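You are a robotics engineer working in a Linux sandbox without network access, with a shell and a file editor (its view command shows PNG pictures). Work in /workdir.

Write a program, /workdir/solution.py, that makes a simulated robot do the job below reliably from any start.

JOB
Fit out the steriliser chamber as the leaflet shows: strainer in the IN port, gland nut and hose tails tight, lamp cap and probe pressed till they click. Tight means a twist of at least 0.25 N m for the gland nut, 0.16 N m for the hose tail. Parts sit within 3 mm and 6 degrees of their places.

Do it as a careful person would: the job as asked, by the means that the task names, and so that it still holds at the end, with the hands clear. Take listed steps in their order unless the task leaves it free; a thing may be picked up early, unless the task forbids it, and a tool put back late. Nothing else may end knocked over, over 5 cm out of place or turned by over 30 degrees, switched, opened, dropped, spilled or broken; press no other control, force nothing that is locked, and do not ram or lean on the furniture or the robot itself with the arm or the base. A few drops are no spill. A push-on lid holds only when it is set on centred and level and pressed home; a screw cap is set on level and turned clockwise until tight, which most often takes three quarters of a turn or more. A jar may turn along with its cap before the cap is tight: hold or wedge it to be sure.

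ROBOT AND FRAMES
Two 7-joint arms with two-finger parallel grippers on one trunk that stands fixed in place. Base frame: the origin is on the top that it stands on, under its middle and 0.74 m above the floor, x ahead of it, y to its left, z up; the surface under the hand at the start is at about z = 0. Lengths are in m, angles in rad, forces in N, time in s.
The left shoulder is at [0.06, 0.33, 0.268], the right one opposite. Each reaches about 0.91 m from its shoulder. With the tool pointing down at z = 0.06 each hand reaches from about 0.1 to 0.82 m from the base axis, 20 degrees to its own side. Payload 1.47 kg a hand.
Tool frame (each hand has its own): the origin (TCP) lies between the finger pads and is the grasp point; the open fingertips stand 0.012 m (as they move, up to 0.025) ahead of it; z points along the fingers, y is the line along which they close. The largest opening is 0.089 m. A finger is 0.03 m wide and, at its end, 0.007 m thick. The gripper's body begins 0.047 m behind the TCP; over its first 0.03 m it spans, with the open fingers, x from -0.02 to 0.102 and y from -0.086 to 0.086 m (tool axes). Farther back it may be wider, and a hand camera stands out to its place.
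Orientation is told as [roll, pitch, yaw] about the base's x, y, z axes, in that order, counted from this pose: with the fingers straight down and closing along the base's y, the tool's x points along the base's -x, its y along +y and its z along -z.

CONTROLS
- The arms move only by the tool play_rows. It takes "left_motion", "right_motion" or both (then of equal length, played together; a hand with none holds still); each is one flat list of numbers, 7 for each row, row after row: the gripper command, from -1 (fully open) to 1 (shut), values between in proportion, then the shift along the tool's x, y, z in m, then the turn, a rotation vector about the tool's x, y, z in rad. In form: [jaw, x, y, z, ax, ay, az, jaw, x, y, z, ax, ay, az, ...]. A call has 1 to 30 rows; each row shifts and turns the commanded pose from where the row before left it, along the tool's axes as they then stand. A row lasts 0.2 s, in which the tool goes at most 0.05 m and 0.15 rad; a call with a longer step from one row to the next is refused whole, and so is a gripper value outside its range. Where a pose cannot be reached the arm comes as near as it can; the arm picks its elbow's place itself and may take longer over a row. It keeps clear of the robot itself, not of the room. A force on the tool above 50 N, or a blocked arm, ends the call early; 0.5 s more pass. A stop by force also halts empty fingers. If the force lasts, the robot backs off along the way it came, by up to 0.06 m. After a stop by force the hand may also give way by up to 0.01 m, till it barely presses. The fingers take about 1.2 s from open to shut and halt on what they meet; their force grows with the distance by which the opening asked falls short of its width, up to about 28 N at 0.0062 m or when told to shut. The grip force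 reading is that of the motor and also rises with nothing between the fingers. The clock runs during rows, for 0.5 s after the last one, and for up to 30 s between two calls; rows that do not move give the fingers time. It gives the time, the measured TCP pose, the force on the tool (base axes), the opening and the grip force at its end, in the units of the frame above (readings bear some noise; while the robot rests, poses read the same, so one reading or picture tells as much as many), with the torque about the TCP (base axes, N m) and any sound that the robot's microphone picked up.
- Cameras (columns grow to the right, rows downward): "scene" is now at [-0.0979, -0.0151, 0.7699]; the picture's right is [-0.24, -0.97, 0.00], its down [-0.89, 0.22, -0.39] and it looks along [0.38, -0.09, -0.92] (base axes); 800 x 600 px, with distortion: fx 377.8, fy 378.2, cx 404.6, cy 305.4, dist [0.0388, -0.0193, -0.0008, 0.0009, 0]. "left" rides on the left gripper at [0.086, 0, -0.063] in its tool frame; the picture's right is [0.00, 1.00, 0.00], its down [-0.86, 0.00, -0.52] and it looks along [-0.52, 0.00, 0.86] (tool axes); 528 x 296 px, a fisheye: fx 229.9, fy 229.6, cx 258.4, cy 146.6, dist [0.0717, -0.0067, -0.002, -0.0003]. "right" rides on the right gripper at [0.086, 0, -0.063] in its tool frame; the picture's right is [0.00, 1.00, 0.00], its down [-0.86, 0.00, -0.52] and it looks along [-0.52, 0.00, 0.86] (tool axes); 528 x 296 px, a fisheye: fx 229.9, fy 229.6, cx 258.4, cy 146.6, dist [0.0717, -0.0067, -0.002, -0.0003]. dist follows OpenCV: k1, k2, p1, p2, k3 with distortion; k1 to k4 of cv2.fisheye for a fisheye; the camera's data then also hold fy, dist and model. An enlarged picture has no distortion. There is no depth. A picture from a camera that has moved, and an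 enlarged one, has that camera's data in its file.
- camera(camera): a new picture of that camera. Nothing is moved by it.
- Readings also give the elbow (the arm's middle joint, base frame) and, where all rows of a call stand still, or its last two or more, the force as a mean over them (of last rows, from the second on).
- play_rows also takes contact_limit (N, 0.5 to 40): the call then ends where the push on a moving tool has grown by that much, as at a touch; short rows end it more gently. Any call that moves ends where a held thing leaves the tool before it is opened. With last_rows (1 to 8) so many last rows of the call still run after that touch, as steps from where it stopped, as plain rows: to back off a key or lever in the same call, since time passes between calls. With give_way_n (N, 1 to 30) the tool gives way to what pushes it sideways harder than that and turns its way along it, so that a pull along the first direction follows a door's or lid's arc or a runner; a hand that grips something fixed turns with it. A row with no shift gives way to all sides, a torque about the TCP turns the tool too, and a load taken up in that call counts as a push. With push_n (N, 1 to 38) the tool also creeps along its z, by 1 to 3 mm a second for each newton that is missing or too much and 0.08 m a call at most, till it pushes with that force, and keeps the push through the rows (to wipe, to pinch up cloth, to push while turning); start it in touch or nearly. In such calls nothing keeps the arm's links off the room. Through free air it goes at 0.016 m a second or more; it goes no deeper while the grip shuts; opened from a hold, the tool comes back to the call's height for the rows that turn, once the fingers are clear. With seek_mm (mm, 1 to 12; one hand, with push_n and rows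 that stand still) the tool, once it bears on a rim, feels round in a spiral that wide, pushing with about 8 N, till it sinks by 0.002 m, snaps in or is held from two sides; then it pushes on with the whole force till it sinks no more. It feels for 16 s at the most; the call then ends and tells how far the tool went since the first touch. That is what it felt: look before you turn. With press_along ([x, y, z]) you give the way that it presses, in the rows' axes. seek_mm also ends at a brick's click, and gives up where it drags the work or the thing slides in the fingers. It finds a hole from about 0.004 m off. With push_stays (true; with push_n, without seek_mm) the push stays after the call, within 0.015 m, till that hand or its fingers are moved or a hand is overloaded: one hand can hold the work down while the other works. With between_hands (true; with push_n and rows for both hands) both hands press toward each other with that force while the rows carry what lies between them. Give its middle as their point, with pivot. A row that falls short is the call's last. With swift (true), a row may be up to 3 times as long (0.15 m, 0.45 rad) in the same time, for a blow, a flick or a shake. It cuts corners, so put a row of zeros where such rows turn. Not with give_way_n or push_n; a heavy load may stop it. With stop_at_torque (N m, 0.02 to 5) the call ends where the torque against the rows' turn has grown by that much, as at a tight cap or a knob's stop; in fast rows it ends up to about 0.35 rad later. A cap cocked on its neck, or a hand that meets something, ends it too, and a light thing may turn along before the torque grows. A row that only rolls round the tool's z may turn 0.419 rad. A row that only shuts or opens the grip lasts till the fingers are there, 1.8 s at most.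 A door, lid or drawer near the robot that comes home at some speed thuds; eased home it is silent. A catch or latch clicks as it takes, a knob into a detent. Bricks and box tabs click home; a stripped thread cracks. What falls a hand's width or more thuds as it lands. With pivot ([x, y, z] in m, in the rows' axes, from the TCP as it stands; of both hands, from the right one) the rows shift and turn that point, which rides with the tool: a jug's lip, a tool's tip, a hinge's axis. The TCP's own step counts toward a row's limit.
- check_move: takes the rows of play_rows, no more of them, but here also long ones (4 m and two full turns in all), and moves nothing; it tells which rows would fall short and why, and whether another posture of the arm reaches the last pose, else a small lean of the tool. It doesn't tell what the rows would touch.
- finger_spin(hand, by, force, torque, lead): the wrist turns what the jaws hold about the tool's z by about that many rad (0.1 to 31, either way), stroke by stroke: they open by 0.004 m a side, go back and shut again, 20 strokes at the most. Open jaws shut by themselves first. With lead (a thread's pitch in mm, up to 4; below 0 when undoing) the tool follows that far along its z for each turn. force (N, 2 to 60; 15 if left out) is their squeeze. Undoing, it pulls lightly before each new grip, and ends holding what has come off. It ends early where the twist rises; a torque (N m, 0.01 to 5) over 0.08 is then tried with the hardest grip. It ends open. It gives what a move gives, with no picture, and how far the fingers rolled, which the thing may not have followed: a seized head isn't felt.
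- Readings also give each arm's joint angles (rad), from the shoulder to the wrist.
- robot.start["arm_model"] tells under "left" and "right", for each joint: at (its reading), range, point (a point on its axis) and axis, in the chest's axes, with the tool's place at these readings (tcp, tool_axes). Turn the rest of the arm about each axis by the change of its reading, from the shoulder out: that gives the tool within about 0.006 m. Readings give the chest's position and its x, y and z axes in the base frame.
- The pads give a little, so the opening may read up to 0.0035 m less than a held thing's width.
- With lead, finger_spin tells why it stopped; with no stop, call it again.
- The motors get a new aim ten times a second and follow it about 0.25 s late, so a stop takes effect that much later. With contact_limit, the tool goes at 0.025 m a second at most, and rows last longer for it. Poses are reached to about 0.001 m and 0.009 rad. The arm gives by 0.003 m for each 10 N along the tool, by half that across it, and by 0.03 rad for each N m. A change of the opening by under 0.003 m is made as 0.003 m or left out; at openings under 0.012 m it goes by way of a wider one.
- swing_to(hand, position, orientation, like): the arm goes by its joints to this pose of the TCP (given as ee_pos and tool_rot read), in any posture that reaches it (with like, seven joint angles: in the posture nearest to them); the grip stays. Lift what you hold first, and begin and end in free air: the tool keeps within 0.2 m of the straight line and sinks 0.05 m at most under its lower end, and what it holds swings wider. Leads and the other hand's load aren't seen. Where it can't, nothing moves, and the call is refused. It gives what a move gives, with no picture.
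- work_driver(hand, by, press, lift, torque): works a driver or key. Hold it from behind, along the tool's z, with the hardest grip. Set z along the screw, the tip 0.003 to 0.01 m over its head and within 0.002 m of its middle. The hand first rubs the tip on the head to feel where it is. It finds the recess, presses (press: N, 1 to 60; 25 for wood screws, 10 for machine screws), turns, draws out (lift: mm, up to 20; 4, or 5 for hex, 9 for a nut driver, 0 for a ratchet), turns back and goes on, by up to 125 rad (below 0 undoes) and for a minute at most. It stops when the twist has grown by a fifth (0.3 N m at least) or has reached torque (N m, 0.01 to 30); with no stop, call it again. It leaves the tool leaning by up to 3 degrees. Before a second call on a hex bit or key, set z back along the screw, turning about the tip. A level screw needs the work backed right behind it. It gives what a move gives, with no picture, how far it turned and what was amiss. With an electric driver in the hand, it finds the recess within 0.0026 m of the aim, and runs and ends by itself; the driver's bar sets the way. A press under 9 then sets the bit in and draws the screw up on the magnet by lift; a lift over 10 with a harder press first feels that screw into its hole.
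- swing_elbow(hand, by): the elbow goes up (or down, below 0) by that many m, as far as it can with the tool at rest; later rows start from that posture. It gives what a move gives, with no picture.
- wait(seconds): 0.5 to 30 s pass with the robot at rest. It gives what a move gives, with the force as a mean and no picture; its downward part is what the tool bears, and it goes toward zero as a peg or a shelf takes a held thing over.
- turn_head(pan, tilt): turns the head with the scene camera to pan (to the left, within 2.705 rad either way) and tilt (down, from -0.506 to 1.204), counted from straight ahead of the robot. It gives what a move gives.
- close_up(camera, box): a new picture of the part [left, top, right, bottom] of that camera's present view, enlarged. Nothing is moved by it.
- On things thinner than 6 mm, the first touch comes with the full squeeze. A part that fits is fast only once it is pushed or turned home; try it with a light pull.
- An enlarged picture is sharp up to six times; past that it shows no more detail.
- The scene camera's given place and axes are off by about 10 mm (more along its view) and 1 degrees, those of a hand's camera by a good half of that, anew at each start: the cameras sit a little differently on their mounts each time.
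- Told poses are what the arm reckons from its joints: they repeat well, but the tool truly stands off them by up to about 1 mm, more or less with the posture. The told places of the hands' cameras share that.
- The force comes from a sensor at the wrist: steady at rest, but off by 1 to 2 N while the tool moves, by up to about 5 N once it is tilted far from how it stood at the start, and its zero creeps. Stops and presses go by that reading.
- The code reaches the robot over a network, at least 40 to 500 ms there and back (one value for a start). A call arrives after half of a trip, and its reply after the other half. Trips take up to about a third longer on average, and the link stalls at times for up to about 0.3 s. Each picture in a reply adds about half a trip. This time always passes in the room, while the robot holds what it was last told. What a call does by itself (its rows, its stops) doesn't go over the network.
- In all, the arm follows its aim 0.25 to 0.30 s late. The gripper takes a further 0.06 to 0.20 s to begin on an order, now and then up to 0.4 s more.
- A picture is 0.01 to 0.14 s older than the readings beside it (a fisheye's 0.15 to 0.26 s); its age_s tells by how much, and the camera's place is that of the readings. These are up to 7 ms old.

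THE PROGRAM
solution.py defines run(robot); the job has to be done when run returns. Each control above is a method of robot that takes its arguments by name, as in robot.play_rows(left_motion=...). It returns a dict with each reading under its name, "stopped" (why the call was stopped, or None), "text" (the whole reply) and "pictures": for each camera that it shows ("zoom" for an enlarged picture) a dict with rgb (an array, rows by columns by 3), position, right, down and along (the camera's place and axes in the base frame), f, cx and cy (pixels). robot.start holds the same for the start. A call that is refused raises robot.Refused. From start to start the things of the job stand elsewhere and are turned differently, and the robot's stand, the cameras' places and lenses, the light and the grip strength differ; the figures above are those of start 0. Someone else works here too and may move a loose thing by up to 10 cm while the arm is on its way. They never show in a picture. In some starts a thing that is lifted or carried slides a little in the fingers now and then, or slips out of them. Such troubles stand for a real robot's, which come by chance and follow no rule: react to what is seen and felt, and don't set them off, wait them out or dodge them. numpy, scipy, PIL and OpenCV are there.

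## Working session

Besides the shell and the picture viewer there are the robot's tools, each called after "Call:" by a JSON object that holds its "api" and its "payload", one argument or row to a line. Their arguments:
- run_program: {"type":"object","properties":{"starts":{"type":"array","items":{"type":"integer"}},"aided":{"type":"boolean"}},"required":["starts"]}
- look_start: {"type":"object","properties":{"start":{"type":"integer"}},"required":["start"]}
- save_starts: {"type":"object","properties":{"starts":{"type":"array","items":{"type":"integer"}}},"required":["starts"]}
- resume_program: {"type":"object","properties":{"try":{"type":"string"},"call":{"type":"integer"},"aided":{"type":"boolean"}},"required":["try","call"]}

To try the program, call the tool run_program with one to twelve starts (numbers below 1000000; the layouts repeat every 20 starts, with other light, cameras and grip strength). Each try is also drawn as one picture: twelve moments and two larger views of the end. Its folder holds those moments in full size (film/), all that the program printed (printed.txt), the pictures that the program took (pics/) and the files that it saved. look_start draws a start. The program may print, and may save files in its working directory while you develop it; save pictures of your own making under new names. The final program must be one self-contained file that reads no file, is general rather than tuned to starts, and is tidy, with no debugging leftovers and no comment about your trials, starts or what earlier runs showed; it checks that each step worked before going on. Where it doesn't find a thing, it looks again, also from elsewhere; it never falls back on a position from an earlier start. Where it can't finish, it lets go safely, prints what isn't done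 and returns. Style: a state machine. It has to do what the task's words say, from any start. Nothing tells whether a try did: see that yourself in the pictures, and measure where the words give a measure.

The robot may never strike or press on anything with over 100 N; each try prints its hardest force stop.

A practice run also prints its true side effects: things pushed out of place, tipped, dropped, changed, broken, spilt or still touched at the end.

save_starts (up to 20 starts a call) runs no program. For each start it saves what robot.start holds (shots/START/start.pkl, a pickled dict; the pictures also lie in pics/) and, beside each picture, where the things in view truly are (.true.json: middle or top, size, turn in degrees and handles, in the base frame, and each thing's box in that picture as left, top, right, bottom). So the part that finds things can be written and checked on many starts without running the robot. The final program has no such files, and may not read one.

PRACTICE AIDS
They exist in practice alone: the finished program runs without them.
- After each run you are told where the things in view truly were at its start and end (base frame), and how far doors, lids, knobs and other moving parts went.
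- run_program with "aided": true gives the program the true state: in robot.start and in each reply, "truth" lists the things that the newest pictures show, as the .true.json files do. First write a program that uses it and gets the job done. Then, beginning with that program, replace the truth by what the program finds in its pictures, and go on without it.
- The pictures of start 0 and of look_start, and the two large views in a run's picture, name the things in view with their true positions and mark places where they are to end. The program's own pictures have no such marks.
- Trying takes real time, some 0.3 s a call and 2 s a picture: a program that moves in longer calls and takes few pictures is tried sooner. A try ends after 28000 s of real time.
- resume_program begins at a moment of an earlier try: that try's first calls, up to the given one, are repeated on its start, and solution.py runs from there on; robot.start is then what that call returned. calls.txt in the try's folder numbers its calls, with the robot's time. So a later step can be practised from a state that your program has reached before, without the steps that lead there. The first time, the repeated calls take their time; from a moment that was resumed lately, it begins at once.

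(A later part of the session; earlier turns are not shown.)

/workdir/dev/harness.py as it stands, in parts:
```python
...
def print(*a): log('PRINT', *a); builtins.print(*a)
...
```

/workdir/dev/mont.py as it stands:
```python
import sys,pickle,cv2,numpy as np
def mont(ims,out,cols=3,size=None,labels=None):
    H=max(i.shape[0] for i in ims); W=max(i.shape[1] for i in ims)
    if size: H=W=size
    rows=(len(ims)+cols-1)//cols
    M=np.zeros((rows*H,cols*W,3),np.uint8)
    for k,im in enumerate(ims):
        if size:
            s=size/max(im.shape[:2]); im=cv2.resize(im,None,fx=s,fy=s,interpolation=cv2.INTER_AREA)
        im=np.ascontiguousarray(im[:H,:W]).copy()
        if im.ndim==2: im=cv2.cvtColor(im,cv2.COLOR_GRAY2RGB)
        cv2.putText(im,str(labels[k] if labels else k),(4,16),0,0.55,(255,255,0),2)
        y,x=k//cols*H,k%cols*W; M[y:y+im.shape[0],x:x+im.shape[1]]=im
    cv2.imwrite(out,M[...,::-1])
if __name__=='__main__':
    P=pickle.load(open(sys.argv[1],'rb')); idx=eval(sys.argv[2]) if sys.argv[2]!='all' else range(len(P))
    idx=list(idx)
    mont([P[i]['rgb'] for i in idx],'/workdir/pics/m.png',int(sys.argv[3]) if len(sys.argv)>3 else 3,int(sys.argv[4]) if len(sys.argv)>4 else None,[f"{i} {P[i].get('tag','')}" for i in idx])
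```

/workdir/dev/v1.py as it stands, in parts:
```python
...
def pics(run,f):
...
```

Call:
{"api": "run_program", "payload": {
  "starts": [80,44,45,47,49,50,51,52,53,54,56,58]
}}

```text
start 80: the program ran to its end; ended at 1145 s after 592 calls; force stops 0; side effects: none; picture: runs/045_start80/film.png
truly, at the start (base frame, m): quartz sleeve middle [0.315, 0.234, 0.056], turned -81.0 degrees; sleeve seal middle [0.164, 0.012, 0.004], turned -90.0 degrees; purple lamp middle [0.324, 0.18, 0.065], turned -81.0 degrees; inlet strainer middle [0.093, 0.019, 0.016], turned 146.0 degrees; gland nut middle [0.183, -0.458, 0.011], turned 147.0 degrees; lamp cap middle [0.29, -0.334, 0.016], turned 112.0 degrees; hose tail middle [0.334, -0.213, 0.016], turned -102.0 degrees; hose tail middle [0.192, -0.082, 0.016], turned -137.0 degrees; temperature probe middle [0.417, 0.341, 0.01], turned 9.0 degrees; lamp block middle [0.327, 0.16, 0.014], turned -81.0 degrees; leaflet middle [0.536, -0.012, 0.133], turned -90.0 degrees; thread tape middle [0.57, 0.38, 0.008], turned -90.0 degrees
truly, at the end (base frame, m): quartz sleeve middle [0.321, -0.07, 0.068], turned -97.0 degrees; sleeve seal middle [0.32, -0.07, 0.109], turned -96.0 degrees; purple lamp middle [0.32, -0.07, 0.081], turned -127.0 degrees; inlet strainer middle [0.32, 0.01, 0.05], turned 158.0 degrees; gland nut middle [0.32, -0.07, 0.108], turned 141.0 degrees; lamp cap middle [0.32, -0.07, 0.134], turned 113.0 degrees; hose tail middle [0.32, 0.01, 0.071], turned 170.0 degrees; hose tail middle [0.32, -0.15, 0.105], turned 161.0 degrees; temperature probe middle [0.262, -0.07, 0.057], turned 138.0 degrees; parts box middle [0.58, -0.53, 0.058], turned -96.0 degrees
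TAKE: the sleeve seal is not in the hand
The gland nut bears a twist of 0.33 N m.
The hose tail bears a twist of 0.23 N m.
The hose tail bears a twist of 0.23 N m.
The chamber is fitted out.

start 44: the program ran to its end; ended at 1085 s after 570 calls; force stops 0; side effects: none; picture: runs/045_start44/film.png
truly, at the start (base frame, m): quartz sleeve middle [0.36, 0.215, 0.056], turned -90.0 degrees; sleeve seal middle [0.244, -0.139, 0.004], turned -137.0 degrees; purple lamp middle [0.36, 0.16, 0.065], turned -90.0 degrees; inlet strainer middle [0.281, 0.196, 0.016], turned 111.0 degrees; gland nut middle [0.263, -0.339, 0.011], turned -161.0 degrees; lamp cap middle [0.189, -0.394, 0.016], turned -172.0 degrees; hose tail middle [0.411, -0.368, 0.016], turned 131.0 degrees; hose tail middle [0.44, -0.077, 0.016], turned 77.0 degrees; temperature probe middle [0.191, 0.074, 0.01], turned 149.0 degrees; lamp block middle [0.36, 0.14, 0.014], turned -90.0 degrees; leaflet middle [0.595, -0.043, 0.133], turned -93.0 degrees; thread tape middle [0.62, 0.33, 0.008], turned -90.0 degrees
truly, at the end (base frame, m): quartz sleeve middle [0.37, -0.12, 0.068], turned -74.0 degrees; sleeve seal middle [0.37, -0.12, 0.109], turned -135.0 degrees; purple lamp middle [0.369, -0.121, 0.081], turned -75.0 degrees; inlet strainer middle [0.37, -0.04, 0.05], turned 113.0 degrees; gland nut middle [0.37, -0.12, 0.108], turned -126.0 degrees; lamp cap middle [0.37, -0.12, 0.134], turned -153.0 degrees; hose tail middle [0.37, -0.2, 0.105], turned 172.0 degrees; hose tail middle [0.37, -0.04, 0.071], turned -133.0 degrees; temperature probe middle [0.312, -0.12, 0.057], turned 143.0 degrees
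The gland nut bears a twist of 0.32 N m.
The hose tail bears a twist of 0.28 N m.
TAKE: the fingers did not close on the hose tail
The hose tail bears a twist of 0.27 N m.
The chamber is fitted out.

start 45: the program ran to its end; ended at 964 s after 473 calls; force stops 0; side effects: none; picture: runs/045_start45/film.png
truly, at the start (base frame, m): quartz sleeve middle [0.194, 0.188, 0.056], turned -55.0 degrees; sleeve seal middle [0.334, -0.496, 0.004], turned 28.0 degrees; purple lamp middle [0.225, 0.143, 0.065], turned -55.0 degrees; inlet strainer middle [0.166, -0.022, 0.016], turned 2.0 degrees; gland nut middle [0.332, -0.324, 0.011], turned -142.0 degrees; lamp cap middle [0.172, -0.518, 0.016], turned -30.0 degrees; hose tail middle [0.181, -0.452, 0.016], turned 56.0 degrees; hose tail middle [0.212, -0.332, 0.016], turned -39.0 degrees; temperature probe middle [0.354, 0.036, 0.01], turned -104.0 degrees; leaflet middle [0.555, -0.24, 0.133], turned -93.0 degrees; lamp block middle [0.237, 0.127, 0.014], turned -55.0 degrees
truly, at the end (base frame, m): quartz sleeve middle [0.32, -0.171, 0.068], turned 4.0 degrees; sleeve seal middle [0.32, -0.17, 0.109], turned 34.0 degrees; purple lamp middle [0.32, -0.17, 0.081], turned -54.0 degrees; inlet strainer middle [0.32, -0.09, 0.05], turned 15.0 degrees; gland nut middle [0.32, -0.17, 0.108], turned -84.0 degrees; lamp cap middle [0.32, -0.17, 0.134], turned 32.0 degrees; hose tail middle [0.32, -0.09, 0.071], turned -131.0 degrees; hose tail middle [0.32, -0.25, 0.105], turned 174.0 degrees; temperature probe middle [0.262, -0.17, 0.057], turned 151.0 degrees; parts box middle [0.58, -0.63, 0.058], turned -96.0 degrees
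The gland nut bears a twist of 0.56 N m.
The hose tail bears a twist of 0.25 N m.
The hose tail bears a twist of 0.25 N m.
The chamber is fitted out.

start 47: the program ran to its end; ended at 1146 s after 567 calls; force stops 0; side effects: none; picture: runs/045_start47/film.png
truly, at the start (base frame, m): quartz sleeve middle [0.213, 0.226, 0.056], turned -114.0 degrees; sleeve seal middle [0.172, -0.288, 0.004], turned -62.0 degrees; purple lamp middle [0.191, 0.176, 0.065], turned -114.0 degrees; inlet strainer middle [0.383, 0.079, 0.016], turned 64.0 degrees; gland nut middle [0.321, -0.513, 0.011], turned 24.0 degrees; lamp cap middle [0.118, -0.43, 0.016], turned 34.0 degrees; hose tail middle [0.271, -0.257, 0.016], turned -173.0 degrees; hose tail middle [0.163, -0.16, 0.016], turned -85.0 degrees; temperature probe middle [0.338, 0.264, 0.01], turned -82.0 degrees; leaflet middle [0.531, -0.084, 0.133], turned -98.0 degrees; lamp block middle [0.183, 0.157, 0.014], turned -114.0 degrees; parts box middle [0.58, -0.53, 0.058], turned -96.0 degrees
truly, at the end (base frame, m): quartz sleeve middle [0.32, -0.069, 0.068], turned -99.0 degrees; sleeve seal middle [0.32, -0.07, 0.109], turned -40.0 degrees; purple lamp middle [0.32, -0.069, 0.081], turned -69.0 degrees; inlet strainer middle [0.32, 0.01, 0.05], turned 94.0 degrees; gland nut middle [0.32, -0.07, 0.108], turned 22.0 degrees; lamp cap middle [0.32, -0.07, 0.134], turned 94.0 degrees; hose tail middle [0.32, 0.01, 0.071], turned -113.0 degrees; hose tail middle [0.32, -0.15, 0.105], turned 85.0 degrees; temperature probe middle [0.262, -0.07, 0.057], turned -165.0 degrees; parts box middle [0.58, -0.53, 0.058], turned -96.0 degrees
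The gland nut bears a twist of 0.53 N m.
The hose tail bears a twist of 0.26 N m.
TAKE: the hose tail is not where it was
The hose tail bears a twist of 0.27 N m.
The chamber is fitted out.

start 49: the program ran to its end; ended at 1073 s after 541 calls; force stops 0; side effects: none; picture: runs/045_start49/film.png
truly, at the start (base frame, m): quartz sleeve middle [0.289, 0.122, 0.056], turned -73.0 degrees; sleeve seal middle [0.513, -0.497, 0.004], turned -111.0 degrees; purple lamp middle [0.306, 0.069, 0.065], turned -73.0 degrees; inlet strainer middle [0.483, 0.014, 0.016], turned 44.0 degrees; gland nut middle [0.408, -0.318, 0.011], turned -38.0 degrees; lamp cap middle [0.347, -0.601, 0.016], turned -106.0 degrees; hose tail middle [0.162, -0.211, 0.016], turned 111.0 degrees; hose tail middle [0.246, -0.327, 0.016], turned 135.0 degrees; temperature probe middle [0.26, -0.121, 0.01], turned 43.0 degrees; lamp block middle [0.311, 0.05, 0.014], turned -73.0 degrees; leaflet middle [0.614, -0.189, 0.133], turned -87.0 degrees; thread tape middle [0.62, 0.28, 0.008], turned -90.0 degrees
truly, at the end (base frame, m): quartz sleeve middle [0.37, -0.171, 0.068], turned -72.0 degrees; sleeve seal middle [0.37, -0.17, 0.109], turned -102.0 degrees; purple lamp middle [0.37, -0.171, 0.081], turned -73.0 degrees; inlet strainer middle [0.37, -0.09, 0.05], turned -14.0 degrees; gland nut middle [0.37, -0.17, 0.108], turned -24.0 degrees; lamp cap middle [0.37, -0.17, 0.134], turned 28.0 degrees; hose tail middle [0.37, -0.25, 0.105], turned -146.0 degrees; hose tail middle [0.37, -0.09, 0.071], turned -105.0 degrees; temperature probe middle [0.312, -0.17, 0.057], turned -177.0 degrees
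The gland nut bears a twist of 0.35 N m.
The hose tail bears a twist of 0.23 N m.
The hose tail bears a twist of 0.25 N m.
The chamber is fitted out.

start 50: the program ran to its end; ended at 907 s after 340 calls; force stops 0; side effects: none; picture: runs/045_start50/film.png
truly, at the start (base frame, m): quartz sleeve middle [0.349, 0.443, 0.056], turned -108.0 degrees; sleeve seal middle [0.442, 0.124, 0.004], turned -141.0 degrees; purple lamp middle [0.333, 0.391, 0.065], turned -108.0 degrees; inlet strainer middle [0.512, 0.267, 0.016], turned -73.0 degrees; gland nut middle [0.121, -0.194, 0.011], turned 34.0 degrees; lamp cap middle [0.241, -0.328, 0.016], turned -47.0 degrees; hose tail middle [0.137, -0.084, 0.016], turned -68.0 degrees; hose tail middle [0.28, -0.08, 0.016], turned -39.0 degrees; temperature probe middle [0.19, 0.101, 0.01], turned -30.0 degrees; lamp block middle [0.326, 0.372, 0.014], turned -108.0 degrees; leaflet middle [0.59, -0.02, 0.133], turned -89.0 degrees; thread tape middle [0.62, 0.53, 0.008], turned -90.0 degrees
truly, at the end (base frame, m): quartz sleeve middle [0.349, 0.443, 0.056], turned -108.0 degrees; sleeve seal middle [0.442, 0.124, 0.004], turned -141.0 degrees; purple lamp middle [0.333, 0.391, 0.065], turned -108.0 degrees; inlet strainer middle [0.512, 0.267, 0.016], turned -73.0 degrees; gland nut middle [0.121, -0.194, 0.011], turned 34.0 degrees; lamp cap middle [0.241, -0.328, 0.016], turned -47.0 degrees; hose tail middle [0.137, -0.084, 0.016], turned -68.0 degrees; hose tail middle [0.28, -0.08, 0.016], turned -39.0 degrees; temperature probe middle [0.19, 0.101, 0.01], turned -30.0 degrees; lamp block middle [0.326, 0.372, 0.014], turned -108.0 degrees
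FIND_PARTS: the quartz sleeve is not to be found
FIND_PARTS: the quartz sleeve is not to be found
FIND_PARTS: the quartz sleeve is not to be found
FIND_PARTS: the quartz sleeve is not to be found
Not done: quartz sleeve in the neck; seal over the sleeve; gland nut tight; lamp in the sleeve; lamp cap clicked on; strainer in the IN port; hose tail tight on IN; hose tail tight on OUT; probe clicked in

start 51: the program ran to its end; ended at 1280 s after 626 calls; force stops 0; side effects: none; picture: runs/045_start51/film.png
truly, at the start (base frame, m): quartz sleeve middle [0.271, 0.258, 0.056], turned -82.0 degrees; sleeve seal middle [0.15, -0.288, 0.004], turned 170.0 degrees; purple lamp middle [0.279, 0.204, 0.065], turned -82.0 degrees; inlet strainer middle [0.201, 0.021, 0.016], turned 118.0 degrees; gland nut middle [0.398, -0.102, 0.011], turned -74.0 degrees; lamp cap middle [0.392, -0.387, 0.016], turned 35.0 degrees; hose tail middle [0.215, -0.065, 0.016], turned -105.0 degrees; hose tail middle [0.219, -0.182, 0.016], turned -90.0 degrees; temperature probe middle [0.4, 0.099, 0.01], turned -9.0 degrees; leaflet middle [0.557, -0.061, 0.133], turned -94.0 degrees; lamp block middle [0.281, 0.184, 0.014], turned -82.0 degrees; thread tape middle [0.57, 0.33, 0.008], turned -90.0 degrees; pipe tee middle [0.608, 0.424, 0.013], turned -60.0 degrees
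truly, at the end (base frame, m): quartz sleeve middle [0.32, -0.12, 0.068], turned -67.0 degrees; purple lamp middle [0.319, -0.119, 0.081], turned -67.0 degrees; inlet strainer middle [0.319, -0.04, 0.05], turned 166.0 degrees; gland nut middle [0.32, -0.12, 0.108], turned -111.0 degrees; lamp cap middle [0.32, -0.12, 0.134], turned 41.0 degrees; hose tail middle [0.32, -0.04, 0.071], turned 142.0 degrees; hose tail middle [0.32, -0.2, 0.105], turned 143.0 degrees; temperature probe middle [0.262, -0.12, 0.057], turned 150.0 degrees; parts box middle [0.58, -0.58, 0.058], turned -96.0 degrees
TAKE: the right hand fell short of the sleeve seal
TAKE: the fingers did not close on the gland nut
The gland nut bears a twist of 0.35 N m.
TAKE: no free way for the right arm
The hose tail bears a twist of 0.23 N m.
The hose tail bears a twist of 0.27 N m.
The chamber is fitted out.

start 52: the program ran to its end; ended at 1051 s after 539 calls; force stops 0; side effects: none; picture: runs/045_start52/film.png
truly, at the start (base frame, m): quartz sleeve middle [0.382, 0.191, 0.056], turned -122.0 degrees; sleeve seal middle [0.202, -0.309, 0.004], turned -149.0 degrees; purple lamp middle [0.353, 0.144, 0.065], turned -122.0 degrees; inlet strainer middle [0.51, 0.077, 0.016], turned 27.0 degrees; gland nut middle [0.435, -0.292, 0.011], turned -110.0 degrees; lamp cap middle [0.329, -0.249, 0.016], turned 43.0 degrees; hose tail middle [0.354, -0.582, 0.016], turned -159.0 degrees; hose tail middle [0.136, -0.458, 0.016], turned -156.0 degrees; temperature probe middle [0.162, -0.16, 0.01], turned 158.0 degrees; leaflet middle [0.614, -0.184, 0.133], turned -90.0 degrees; lamp block middle [0.342, 0.127, 0.014], turned -122.0 degrees
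truly, at the end (base frame, m): quartz sleeve middle [0.37, -0.121, 0.068], turned 165.0 degrees; sleeve seal middle [0.369, -0.12, 0.109], turned -45.0 degrees; purple lamp middle [0.37, -0.12, 0.081], turned 178.0 degrees; inlet strainer middle [0.37, -0.04, 0.05], turned 27.0 degrees; gland nut middle [0.37, -0.12, 0.108], turned -65.0 degrees; lamp cap middle [0.37, -0.12, 0.134], turned 73.0 degrees; hose tail middle [0.37, -0.2, 0.105], turned 83.0 degrees; hose tail middle [0.37, -0.04, 0.071], turned 165.0 degrees; temperature probe middle [0.312, -0.12, 0.057], turned 175.0 degrees
TAKE: the left hand stopped in row 5 (left hand): the held thing left the tool; the commanded pose is now the measured one
The gland nut bears a twist of 0.39 N m.
The hose tail bears a twist of 0.33 N m.
The hose tail bears a twist of 0.24 N m.
The chamber is fitted out.

start 53: the program ran to its end; ended at 1045 s after 526 calls; force stops 0; side effects: none; picture: runs/045_start53/film.png
truly, at the start (base frame, m): quartz sleeve middle [0.267, 0.218, 0.056], turned -94.0 degrees; sleeve seal middle [0.52, -0.35, 0.004], turned 60.0 degrees; purple lamp middle [0.263, 0.163, 0.065], turned -94.0 degrees; inlet strainer middle [0.471, -0.082, 0.016], turned -105.0 degrees; gland nut middle [0.285, -0.411, 0.011], turned 58.0 degrees; lamp cap middle [0.308, -0.338, 0.016], turned -117.0 degrees; hose tail middle [0.206, -0.052, 0.016], turned 49.0 degrees; hose tail middle [0.433, -0.21, 0.016], turned 62.0 degrees; temperature probe middle [0.56, 0.24, 0.01], turned 164.0 degrees; lamp block middle [0.262, 0.143, 0.014], turned -94.0 degrees; leaflet middle [0.594, -0.08, 0.133], turned -89.0 degrees
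truly, at the end (base frame, m): quartz sleeve middle [0.371, -0.07, 0.068], turned -153.0 degrees; sleeve seal middle [0.37, -0.07, 0.109], turned 127.0 degrees; purple lamp middle [0.371, -0.07, 0.081], turned -94.0 degrees; inlet strainer middle [0.37, 0.01, 0.05], turned -121.0 degrees; gland nut middle [0.37, -0.07, 0.108], turned 150.0 degrees; lamp cap middle [0.37, -0.07, 0.134], turned -101.0 degrees; hose tail middle [0.37, -0.15, 0.105], turned -132.0 degrees; hose tail middle [0.37, 0.01, 0.071], turned -94.0 degrees; temperature probe middle [0.312, -0.07, 0.057], turned -180.0 degrees
The gland nut bears a twist of 0.34 N m.
The hose tail bears a twist of 0.29 N m.
The hose tail bears a twist of 0.26 N m.
The chamber is fitted out.

start 54: the program ran to its end; ended at 1259 s after 591 calls; force stops 0; side effects: none; picture: runs/045_start54/film.png
truly, at the start (base frame, m): quartz sleeve middle [0.342, 0.267, 0.056], turned -81.0 degrees; sleeve seal middle [0.206, -0.312, 0.004], turned 164.0 degrees; purple lamp middle [0.351, 0.213, 0.065], turned -81.0 degrees; inlet strainer middle [0.163, 0.21, 0.016], turned 50.0 degrees; gland nut middle [0.156, -0.106, 0.011], turned -87.0 degrees; lamp cap middle [0.375, -0.338, 0.016], turned 154.0 degrees; hose tail middle [0.146, 0.048, 0.016], turned 123.0 degrees; hose tail middle [0.396, -0.098, 0.016], turned -59.0 degrees; temperature probe middle [0.267, 0.102, 0.01], turned 134.0 degrees; leaflet middle [0.545, -0.069, 0.133], turned -91.0 degrees; lamp block middle [0.355, 0.193, 0.014], turned -81.0 degrees; thread tape middle [0.57, 0.38, 0.008], turned -90.0 degrees; pipe tee middle [0.608, 0.474, 0.013], turned -60.0 degrees
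truly, at the end (base frame, m): quartz sleeve middle [0.319, -0.069, 0.068], turned -111.0 degrees; purple lamp middle [0.319, -0.069, 0.081], turned -111.0 degrees; inlet strainer middle [0.32, 0.01, 0.05], turned -68.0 degrees; gland nut middle [0.32, -0.07, 0.108], turned -90.0 degrees; lamp cap middle [0.32, -0.07, 0.134], turned 169.0 degrees; hose tail middle [0.32, -0.15, 0.105], turned 24.0 degrees; hose tail middle [0.32, 0.01, 0.071], turned -72.0 degrees; temperature probe middle [0.262, -0.07, 0.057], turned 152.0 degrees; parts box middle [0.58, -0.53, 0.058], turned -96.0 degrees
The gland nut bears a twist of 0.52 N m.
The hose tail bears a twist of 0.23 N m.
TAKE: the hose tail is not where it was
The hose tail bears a twist of 0.24 N m.
The chamber is fitted out.

start 56: the program ran to its end; ended at 1178 s after 656 calls; force stops 0; side effects: none; picture: runs/045_start56/film.png
truly, at the start (base frame, m): quartz sleeve middle [0.315, 0.351, 0.056], turned -119.0 degrees; sleeve seal middle [0.162, -0.149, 0.004], turned 4.0 degrees; purple lamp middle [0.288, 0.302, 0.065], turned -119.0 degrees; inlet strainer middle [0.452, 0.238, 0.016], turned -50.0 degrees; gland nut middle [0.173, -0.28, 0.011], turned 115.0 degrees; lamp cap middle [0.429, -0.06, 0.016], turned -109.0 degrees; hose tail middle [0.344, -0.078, 0.016], turned -98.0 degrees; hose tail middle [0.277, -0.193, 0.016], turned -179.0 degrees; temperature probe middle [0.236, 0.04, 0.01], turned -57.0 degrees; leaflet middle [0.606, 0.038, 0.133], turned -87.0 degrees; lamp block middle [0.279, 0.285, 0.014], turned -119.0 degrees; parts box middle [0.63, -0.38, 0.058], turned -96.0 degrees
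truly, at the end (base frame, m): quartz sleeve middle [0.371, 0.08, 0.068], turned -119.0 degrees; sleeve seal middle [0.37, 0.08, 0.109], turned 31.0 degrees; purple lamp middle [0.369, 0.08, 0.081], turned -119.0 degrees; inlet strainer middle [0.37, 0.16, 0.05], turned -37.0 degrees; gland nut middle [0.37, 0.08, 0.108], turned 71.0 degrees; lamp cap middle [0.37, 0.08, 0.134], turned -81.0 degrees; hose tail middle [0.37, 0.0, 0.105], turned 93.0 degrees; hose tail middle [0.37, 0.16, 0.071], turned -10.0 degrees; temperature probe middle [0.312, 0.08, 0.057], turned -179.0 degrees
The gland nut bears a twist of 0.38 N m.
TAKE: the fingers did not close on the lamp cap
The hose tail bears a twist of 0.24 N m.
The hose tail bears a twist of 0.26 N m.
The chamber is fitted out.

start 58: the program ran to its end; ended at 887 s after 487 calls; force stops 0; side effects: none; picture: runs/045_start58/film.png
truly, at the start (base frame, m): quartz sleeve middle [0.316, 0.413, 0.056], turned -82.0 degrees; sleeve seal middle [0.243, 0.196, 0.004], turned -147.0 degrees; purple lamp middle [0.324, 0.358, 0.065], turned -82.0 degrees; inlet strainer middle [0.274, 0.29, 0.016], turned -65.0 degrees; gland nut middle [0.381, -0.169, 0.011], turned -178.0 degrees; lamp cap middle [0.09, -0.112, 0.016], turned 30.0 degrees; hose tail middle [0.159, -0.107, 0.016], turned -23.0 degrees; hose tail middle [0.209, -0.255, 0.016], turned 75.0 degrees; temperature probe middle [0.253, -0.124, 0.01], turned 171.0 degrees; leaflet middle [0.516, 0.134, 0.133], turned -87.0 degrees; lamp block middle [0.326, 0.338, 0.014], turned -82.0 degrees; thread tape middle [0.57, 0.48, 0.008], turned -90.0 degrees
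truly, at the end (base frame, m): quartz sleeve middle [0.32, 0.029, 0.068], turned -93.0 degrees; sleeve seal middle [0.32, 0.03, 0.109], turned -152.0 degrees; purple lamp middle [0.32, 0.029, 0.081], turned -97.0 degrees; inlet strainer middle [0.32, 0.11, 0.05], turned -37.0 degrees; gland nut middle [0.32, 0.03, 0.108], turned -133.0 degrees; lamp cap middle [0.32, 0.03, 0.134], turned 92.0 degrees; hose tail middle [0.32, -0.05, 0.105], turned -175.0 degrees; hose tail middle [0.32, 0.11, 0.071], turned -173.0 degrees; temperature probe middle [0.262, 0.03, 0.057], turned -139.0 degrees; lamp block middle [0.326, 0.338, 0.014], turned -82.0 degrees
The gland nut bears a twist of 0.48 N m.
The hose tail bears a twist of 0.24 N m.
The hose tail bears a twist of 0.23 N m.
The chamber is fitted out.
```

```bash
cd /workdir; grep -v "^  #" runs/045_start50/log.txt | cut -c1-260 | head -40; cat dev/v1.py; cat dev/lib.py
```

```text
STATE look_round sleeve call 0 time 0.0 real 0 cpu 1 MB 95
BOXES False [array([ 632.2, -385.7])] leaflet [578.5 -33.8] chamber [368.6  66.5]
STATE calibrate sleeve call 6 time 10.5 real 46 cpu 10 MB 400
CAL left 0.49 [5.4 0.9 1.4] [-0.      0.0015  0.0038] [369.7  79.6   0. ] -0.0003 [0.12 0.02 5.57]
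CAL right 0.5 [-1.6  1.1  5.5] [-0.0009  0.0076  0.0036] [370.4  80.3   0. ] -0.0013 [0.1  0.02 5.53]
STATE find_parts sleeve call 34 time 57.9 real 203 cpu 15 MB 400
BOXES False [array([ 630.1, -379.1])] leaflet [592.5 -17.1] chamber [370.4  80.3]
ASSIGN sleeve:-- seal:0.84@443,125 nut:1.07@121,-194 lamp:-- cap:0.92@241,-327 strainer:0.96@513,268 tail:0.61@281,-80 tail:0.56@137,-83 probe:0.57@191,102
ASSIGN sleeve:-- seal:1.03@442,125 nut:1.07@121,-194 lamp:-- cap:0.92@241,-327 strainer:0.96@513,268 tail:0.61@281,-80 tail:0.56@137,-83 probe:0.57@191,102
ASSIGN sleeve:-- seal:1.03@442,125 nut:1.07@121,-194 lamp:-- cap:0.92@241,-327 strainer:0.96@513,268 tail:0.61@281,-80 tail:0.56@137,-83 probe:0.57@191,102
ASSIGN sleeve:-- seal:1.03@442,125 nut:1.07@121,-194 lamp:-- cap:0.92@241,-327 strainer:0.96@513,268 tail:0.61@281,-80 tail:0.56@137,-83 probe:0.57@191,102
ASSIGN sleeve:-- seal:1.03@442,125 nut:1.07@121,-194 lamp:-- cap:0.92@241,-327 strainer:0.96@513,268 tail:0.61@281,-80 tail:0.56@137,-83 probe:0.57@191,102
ASSIGN sleeve:-- seal:1.03@442,125 nut:1.07@121,-194 lamp:-- cap:0.92@241,-327 strainer:0.96@513,268 tail:0.61@281,-80 tail:0.56@137,-83 probe:0.57@191,102
ASSIGN sleeve:-- seal:1.03@442,125 nut:1.07@121,-194 lamp:-- cap:0.92@241,-327 strainer:0.96@513,268 tail:0.61@281,-80 tail:0.56@137,-83 probe:0.57@191,102
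ASSIGN sleeve:-- seal:1.03@442,125 nut:1.07@121,-194 lamp:-- cap:0.92@241,-327 strainer:0.96@513,268 tail:0.61@281,-80 tail:0.56@137,-83 probe:0.57@191,102
ASSIGN sleeve:-- seal:1.03@442,125 nut:1.07@121,-194 lamp:-- cap:0.92@241,-327 strainer:0.96@513,268 tail:0.61@281,-80 tail:0.56@137,-83 probe:0.57@191,102
ASSIGN sleeve:-- seal:1.03@442,125 nut:1.07@121,-194 lamp:-- cap:0.92@241,-327 strainer:0.96@513,268 tail:0.61@281,-80 tail:0.56@137,-83 probe:0.57@191,102
ASSIGN sleeve:-- seal:1.03@442,125 nut:1.07@121,-194 lamp:-- cap:0.92@241,-327 strainer:0.96@513,268 tail:0.61@281,-80 tail:0.56@137,-83 probe:0.57@191,102
ASSIGN sleeve:-- seal:1.03@442,125 nut:1.07@121,-194 lamp:-- cap:0.92@241,-327 strainer:0.96@513,268 tail:0.61@281,-80 tail:0.56@137,-83 probe:0.57@191,102
ASSIGN sleeve:-- seal:1.03@442,125 nut:1.07@121,-194 lamp:-- cap:0.92@241,-327 strainer:0.96@513,268 tail:0.61@281,-80 tail:0.58@137,-84 probe:0.57@191,102
ASSIGN sleeve:-- seal:1.03@442,125 nut:1.07@121,-194 lamp:-- cap:0.92@241,-327 strainer:0.96@513,268 tail:0.61@281,-80 tail:0.58@137,-84 probe:0.68@190,101
ASSIGN sleeve:-- seal:1.03@442,125 nut:1.07@121,-194 lamp:-- cap:0.92@241,-327 strainer:0.96@513,268 tail:0.61@281,-80 tail:0.58@137,-84 probe:0.68@190,101
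ASSIGN sleeve:-- seal:1.03@442,125 nut:1.07@121,-194 lamp:-- cap:0.92@241,-327 strainer:0.96@513,268 tail:0.65@280,-80 tail:0.58@137,-84 probe:0.71@189,103
ASSIGN sleeve:-- seal:1.03@442,125 nut:1.07@121,-194 lamp:-- cap:0.92@241,-327 strainer:0.96@513,268 tail:0.65@280,-80 tail:0.58@137,-84 probe:0.71@189,103
ASSIGN sleeve:-- seal:1.03@442,125 nut:1.07@121,-194 lamp:-- cap:0.92@241,-327 strainer:0.96@513,268 tail:0.65@280,-80 tail:0.58@137,-84 probe:0.71@189,103
ASSIGN sleeve:-- seal:1.03@442,125 nut:1.07@121,-194 lamp:-- cap:0.92@241,-327 strainer:0.96@513,268 tail:0.65@280,-80 tail:0.58@137,-84 probe:0.71@189,103
ASSIGN sleeve:-- seal:1.03@442,125 nut:1.07@121,-194 lamp:-- cap:0.92@241,-327 strainer:0.96@513,268 tail:0.65@280,-80 tail:0.58@137,-84 probe:0.71@189,103
ASSIGN sleeve:-- seal:1.03@442,125 nut:1.07@121,-194 lamp:-- cap:0.92@241,-327 strainer:0.96@513,268 tail:0.65@280,-80 tail:0.58@137,-84 probe:0.71@189,103
PRINT FIND_PARTS: the quartz sleeve is not to be found
STATE recover sleeve call 111 time 270.2 real 1381 cpu 187 MB 400
STATE find_parts sleeve call 112 time 276.4 real 1395 cpu 187 MB 400
BOXES False [array([ 630.1, -379.2])] leaflet [592.5 -17.1] chamber [370.4  80.3]
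ASSIGN sleeve:-- seal:0.84@443,125 nut:1.07@121,-194 lamp:-- cap:0.92@241,-327 strainer:0.96@513,268 tail:0.61@281,-80 tail:0.55@137,-83 probe:0.57@191,102
ASSIGN sleeve:-- seal:1.01@442,125 nut:1.07@121,-194 lamp:-- cap:0.92@241,-327 strainer:0.96@513,268 tail:0.61@281,-80 tail:0.55@137,-83 probe:0.57@191,102
ASSIGN sleeve:-- seal:1.01@442,125 nut:1.07@121,-194 lamp:-- cap:0.92@241,-327 strainer:0.96@513,268 tail:0.61@281,-80 tail:0.55@137,-83 probe:0.57@191,102
ASSIGN sleeve:-- seal:1.01@442,125 nut:1.07@121,-194 lamp:-- cap:0.92@241,-327 strainer:0.96@513,268 tail:0.61@281,-80 tail:0.56@137,-84 probe:0.57@191,102
ASSIGN sleeve:-- seal:1.01@442,125 nut:1.07@121,-194 lamp:-- cap:0.92@241,-327 strainer:0.96@513,268 tail:0.61@281,-80 tail:0.56@137,-84 probe:0.57@191,102
ASSIGN sleeve:-- seal:1.01@442,125 nut:1.07@121,-194 lamp:-- cap:0.92@241,-327 strainer:0.96@513,268 tail:0.61@281,-80 tail:0.56@137,-84 probe:0.57@191,102
ASSIGN sleeve:-- seal:1.01@442,125 nut:1.07@121,-194 lamp:-- cap:0.92@241,-327 strainer:0.96@513,268 tail:0.61@281,-80 tail:0.56@137,-84 probe:0.57@191,102
ASSIGN sleeve:-- seal:1.01@442,125 nut:1.07@121,-194 lamp:-- cap:0.92@241,-327 strainer:0.96@513,268 tail:0.61@281,-80 tail:0.56@137,-84 probe:0.57@191,102
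from lib import *
def pics(run,f):
    out=[]
    with open(f'/workdir/runs/{run}/pics.pkl','rb') as fh:
        i=0
        while True:
            try: p=pickle.load(fh)
            except EOFError: break
            p['i']=i; i+=1
            if f(p): p['rgb']=cv2.imdecode(p.pop('jpg'),1); out.append(p)
    return out
if __name__=='__main__':
    P=pics(sys.argv[1],lambda p:eval(sys.argv[2]))
    print([(p['i'],p['n'],p['tag']) for p in P])
    S=int(os.environ.get('S',330)); C=int(os.environ.get('C',4))
    ims=[cv2.resize(p['rgb'],(S,S),interpolation=cv2.INTER_AREA) for p in P][:int(os.environ.get('N',8))]
    while len(ims)%C: ims.append(ims[0]*0)
    cv2.imwrite('m.png',np.vstack([np.hstack(ims[i:i+C]) for i in range(0,len(ims),C)])[...,::-1])
import glob,sys,os,pickle,time
_src=''.join(open(f).read() for f in sorted(glob.glob('/workdir/src/[a-y]_*.py')))
exec(compile(_src,'SRC','exec'),globals())
sys.path.insert(0,'/workdir/dev')
from mont import mont
D={}
np.set_printoptions(precision=4,suppress=True,linewidth=200)
def overlay(view,items,k=1.0,crop=None,gamma=1.0,spacing=0.0015):
    im=(255*(view.rgb/255.)**gamma).astype(np.uint8); o=np.zeros(2)
    if crop is not None:
        c=[int(max(0,x)) for x in crop]; im=im[c[1]:c[3],c[0]:c[2]]; o=np.array(c[:2])
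    im=cv2.resize(im,None,fx=k,fy=k,interpolation=cv2.INTER_CUBIC)
    for n,(solids,frame) in enumerate(items):
        ol=Outline(view,solids,inverse(view.frame)@frame,spacing)
        for u in (ol.pixels-o+0.5)*k-0.5: cv2.circle(im,(int(u[0]*16),int(u[1]*16)),10,[(255,0,255),(0,255,0),(255,255,0)][n%3],-1,cv2.LINE_AA,4)
    return im
def rpy2R(r): return Rotation.from_euler('xyz',r).as_matrix()@FINGERS_DOWN
def sharp(view,solids,frame,spacing=0.001):
    ol=Outline(view,solids,inverse(view.frame)@frame,spacing)
    if len(ol.points)<2: return 0,0
    t=sample(view.tensor(),ol.pixels[None])[0]; al=(t[:,1:]*ol.doubled).sum(1)
    return (np.maximum(t[:,0]+al,0)**0.25*np.clip(al/(t[:,0]+1),0,1)).sum(),len(t)
def scan(build,D,keys,sight,span=1.5,step=0.25,verbose=True):
    # sight: list of (view, frame); build(D)-> solids
    for k in keys:
        base=build(D); mod=build({**D,k:D[k]+0.3})
        sig=lambda s: np.r_[s.frame.ravel(),s.half,*( [s.outside.ravel(),s.bore.ravel()] if isinstance(s,Round) else [])]
        idx=[i for i,(a,b) in enumerate(zip(base,mod)) if np.abs(sig(a)-sig(b)).max()>1e-7]
        vals=D[k]+np.arange(-span,span+1e-6,step); sc=[]
        for v in vals:
            S=build({**D,k:v}); tot=n=0
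            for view,F in sight:
                old=view.blockers; view.blockers=old+placed([s for i,s in enumerate(S) if i not in idx],F)
                a,b=sharp(view,[S[i] for i in idx],F); tot+=a; n+=b; view.blockers=old
            sc.append(tot/max(n,1))
        sc=np.array(sc); i=sc.argmax(); best=vals[i]
        if 0<i<len(sc)-1: best+=step*0.5*(sc[i-1]-sc[i+1])/(sc[i-1]-2*sc[i]+sc[i+1])
        if verbose: print(k,round(D[k],2),'->',round(best,2),'contrast',round(sc.max()/np.median(sc),3),flush=True)
        D[k]=round(float(best),2)
    return D
exec(open('/workdir/dev/truthw.py').read(),globals())
def load(run):
    out=[]
    with open(f'/workdir/runs/{run}/pics.pkl','rb') as f:
        while True:
            try: p=pickle.load(f)
            except EOFError: break
            if isinstance(p,list): return p
            p['rgb']=cv2.imdecode(p.pop('jpg'),1); out.append(p)
    return out
def view_of(p,correction=None):
    c=p.get('correction') if correction is None else correction
    c=Calibration(np.eye(4) if c is None else c, p['white'] if p.get('white') is not None else np.zeros(3))
    if p['cam']=='scene': return View(p,told_pose(p),c)
    h=p['cam']; tool=pose(p['state'][h+'_ee_pos'],(told_pose(p)@inverse(CAMERA_MOUNT))[:3,:3])
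    v=View(p,tool@CAMERA_MOUNT,c); v.tool=tool; w=p['state'][h+'_grip_width']
    v.blockers=placed(finger_solids(w)+hand_solids(w)[:4],v.tool)
    return v
def recal(P):
    SP=vec(.02,.02,.2,.005,.005,.008,.01,.01,.01)
    for h in HANDS:
        cal=[p for p in P if p['cam']==h and 'calibrate' in p['tag']]; rest=[p for p in P if p['cam']==h and 'calibrate' not in p['tag']]
        if not rest: continue
        c=rest[0]['correction']; ch=rest[0]['chamber']; x=np.r_[ch[:2,3],0,c[:3,3],rotvec_of(c[:3,:3])]; pr=np.r_[x[:3],np.zeros(6)]; S=[]
        for k,p in enumerate(cal):
            v=view_of(p,c); w=p['state'][h+'_grip_width']
            if k%2: v.blockers=v.blockers[6:]; S.append((v,finger_solids(w),lambda x:inverse(CAMERA_MOUNT@nudge(x[3:]))))
            else: S.append((v,CHAMBER,lambda x,t=v.told:inverse(t@nudge(x[3:]))@standing(x)))
        x,s=refine(S,x,SP,[0.003,0.002,0.001,0.0008],prior=pr)
        for p in rest: p['correction']=nudge(x[3:]); p['chamber']=standing(x)
    return P
def crop_overlay(v,kind,F,k=2,extra=0.012,spacing=0.002):
    pts=axis_points(kind,F); u=v.project(pts).mean(0); r=(kind.height/2+extra)*v.focal[0]/length(pts.mean(0)-v.eye)
    return overlay(v,[(kind.solids,F)],400/(2*r),[u[0]-r,u[1]-r,u[0]+r,u[1]+r],0.6,spacing)
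def job_at(path):
    class U(pickle.Unpickler):
        def persistent_load(s, i): return None if i == 'robot' else KINDS[i[1:]] if i[0] == 'k' else globals()[i[1:]]
        def find_class(s, m, n): return globals()[n] if m.startswith('<run') else super().find_class(m, n)
    return U(open('/workdir/runs/' + path, 'rb')).load()
def mm(v): return np.round(np.asarray(v) * 1e3, 1)
```

View /workdir/runs/045_start50/film.png

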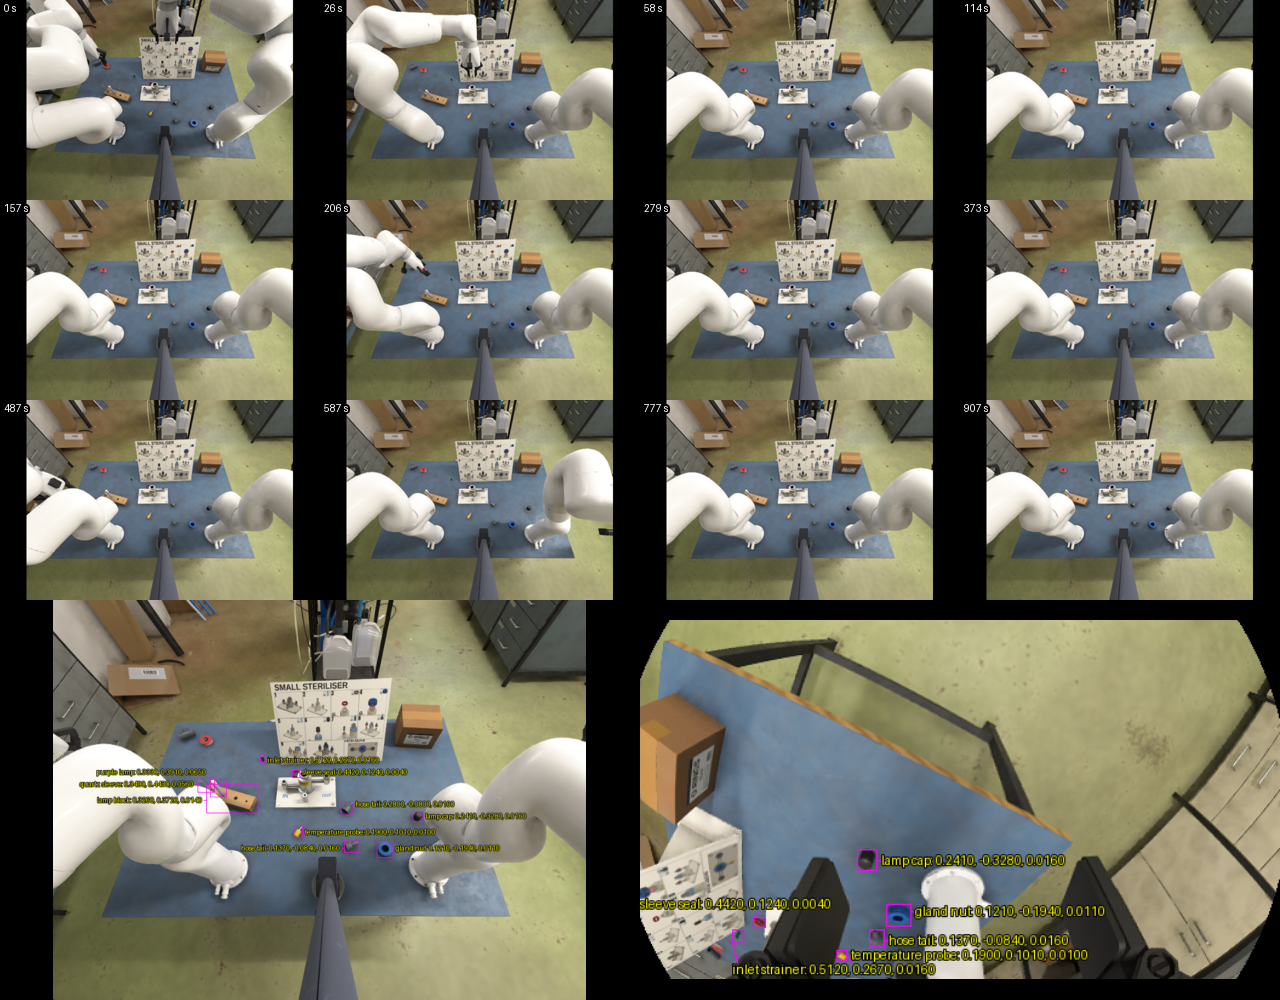

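```bash
cd /workdir/dev; cat > x1.py <<'E'
from v1 import *
P=pics('045_start50',lambda p:p['n']<112)
print([(p['i'],p['n'],p['cam'],p['tag'].split('>')[-1],p['rgb'].shape[:2]) for p in P])
sel=[p for p in P if 'look_round' in p['tag'].split('>')[-1] or 'overview' in p['tag']]
ims=[cv2.resize(p['rgb'],(300,300),interpolation=cv2.INTER_AREA) for p in sel]
while len(ims)%5: ims.append(ims[0]*0)
cv2.imwrite('m.png',np.vstack([np.hstack(ims[i:i+5]) for i in range(0,len(ims),5)])[...,::-1])
E
python3 x1.py; cd ..; grep -h "^BOXES" runs/04[45]*/log.txt | cut -c1-60 | sort | uniq -c | sort -rn | awk '{print $1,$2,$3,$4,$5,$6}' | grep -c False; for r in runs/04[45]* runs/03[12]*; do grep -q "BOXES False" $r/log.txt && echo $r $(grep -c "BOXES False" $r/log.txt) $(grep -c "BOXES" $r/log.txt); done
```

```text
[(0, 6, 'scene', 'look_round', (600, 800)), (1, 10, 'left', 'calibrate', (528, 528)), (2, 11, 'left', 'calibrate', (528, 528)), (3, 15, 'left', 'calibrate', (528, 528)), (4, 16, 'left', 'calibrate', (528, 528)), (5, 23, 'right', 'calibrate', (528, 528)), (6, 24, 'right', 'calibrate', (528, 528)), (7, 28, 'right', 'calibrate', (528, 528)), (8, 29, 'right', 'calibrate', (528, 528)), (9, 33, 'scene', 'calibrate', (602, 800)), (10, 34, 'scene', 'calibrate', (600, 800)), (11, 38, 'scene', 'overview', (600, 800)), (12, 39, 'scene', 'overview', (602, 800)), (13, 40, 'scene', 'overview', (602, 800)), (14, 41, 'scene', 'overview', (602, 800)), (15, 42, 'scene', 'overview', (602, 800)), (16, 43, 'scene', 'overview', (602, 800)), (17, 44, 'scene', 'overview', (602, 800)), (18, 45, 'scene', 'overview', (602, 800)), (19, 46, 'scene', 'overview', (602, 800)), (20, 47, 'left', 'overview', (528, 528)), (21, 48, 'left', 'overview', (528, 528)), (22, 49, 'right', 'overview', (528, 528)), (23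, 50, 'right', 'overview', (528, 528)), (24, 53, 'right', 'look_over', (528, 528)), (25, 57, 'left', 'look_over', (528, 528)), (26, 60, 'left', 'look_over', (528, 528)), (27, 65, 'right', 'look_over', (528, 528)), (28, 69, 'left', 'look_over', (528, 528)), (29, 73, 'right', 'look_over', (528, 528)), (30, 78, 'left', 'look_over', (528, 528)), (31, 83, 'right', 'look_over', (528, 528)), (32, 87, 'left', 'look_over', (528, 528)), (33, 90, 'left', 'look_over', (528, 528)), (34, 94, 'right', 'look_over', (528, 528)), (35, 97, 'right', 'look_over', (528, 528)), (36, 100, 'right', 'look_over', (528, 528)), (37, 104, 'left', 'look_over', (528, 528)), (38, 108, 'right', 'look_over', (528, 528)), (39, 111, 'right', 'look_over', (528, 528))]
4
runs/044_start38 1 3
runs/045_start50 5 5
```

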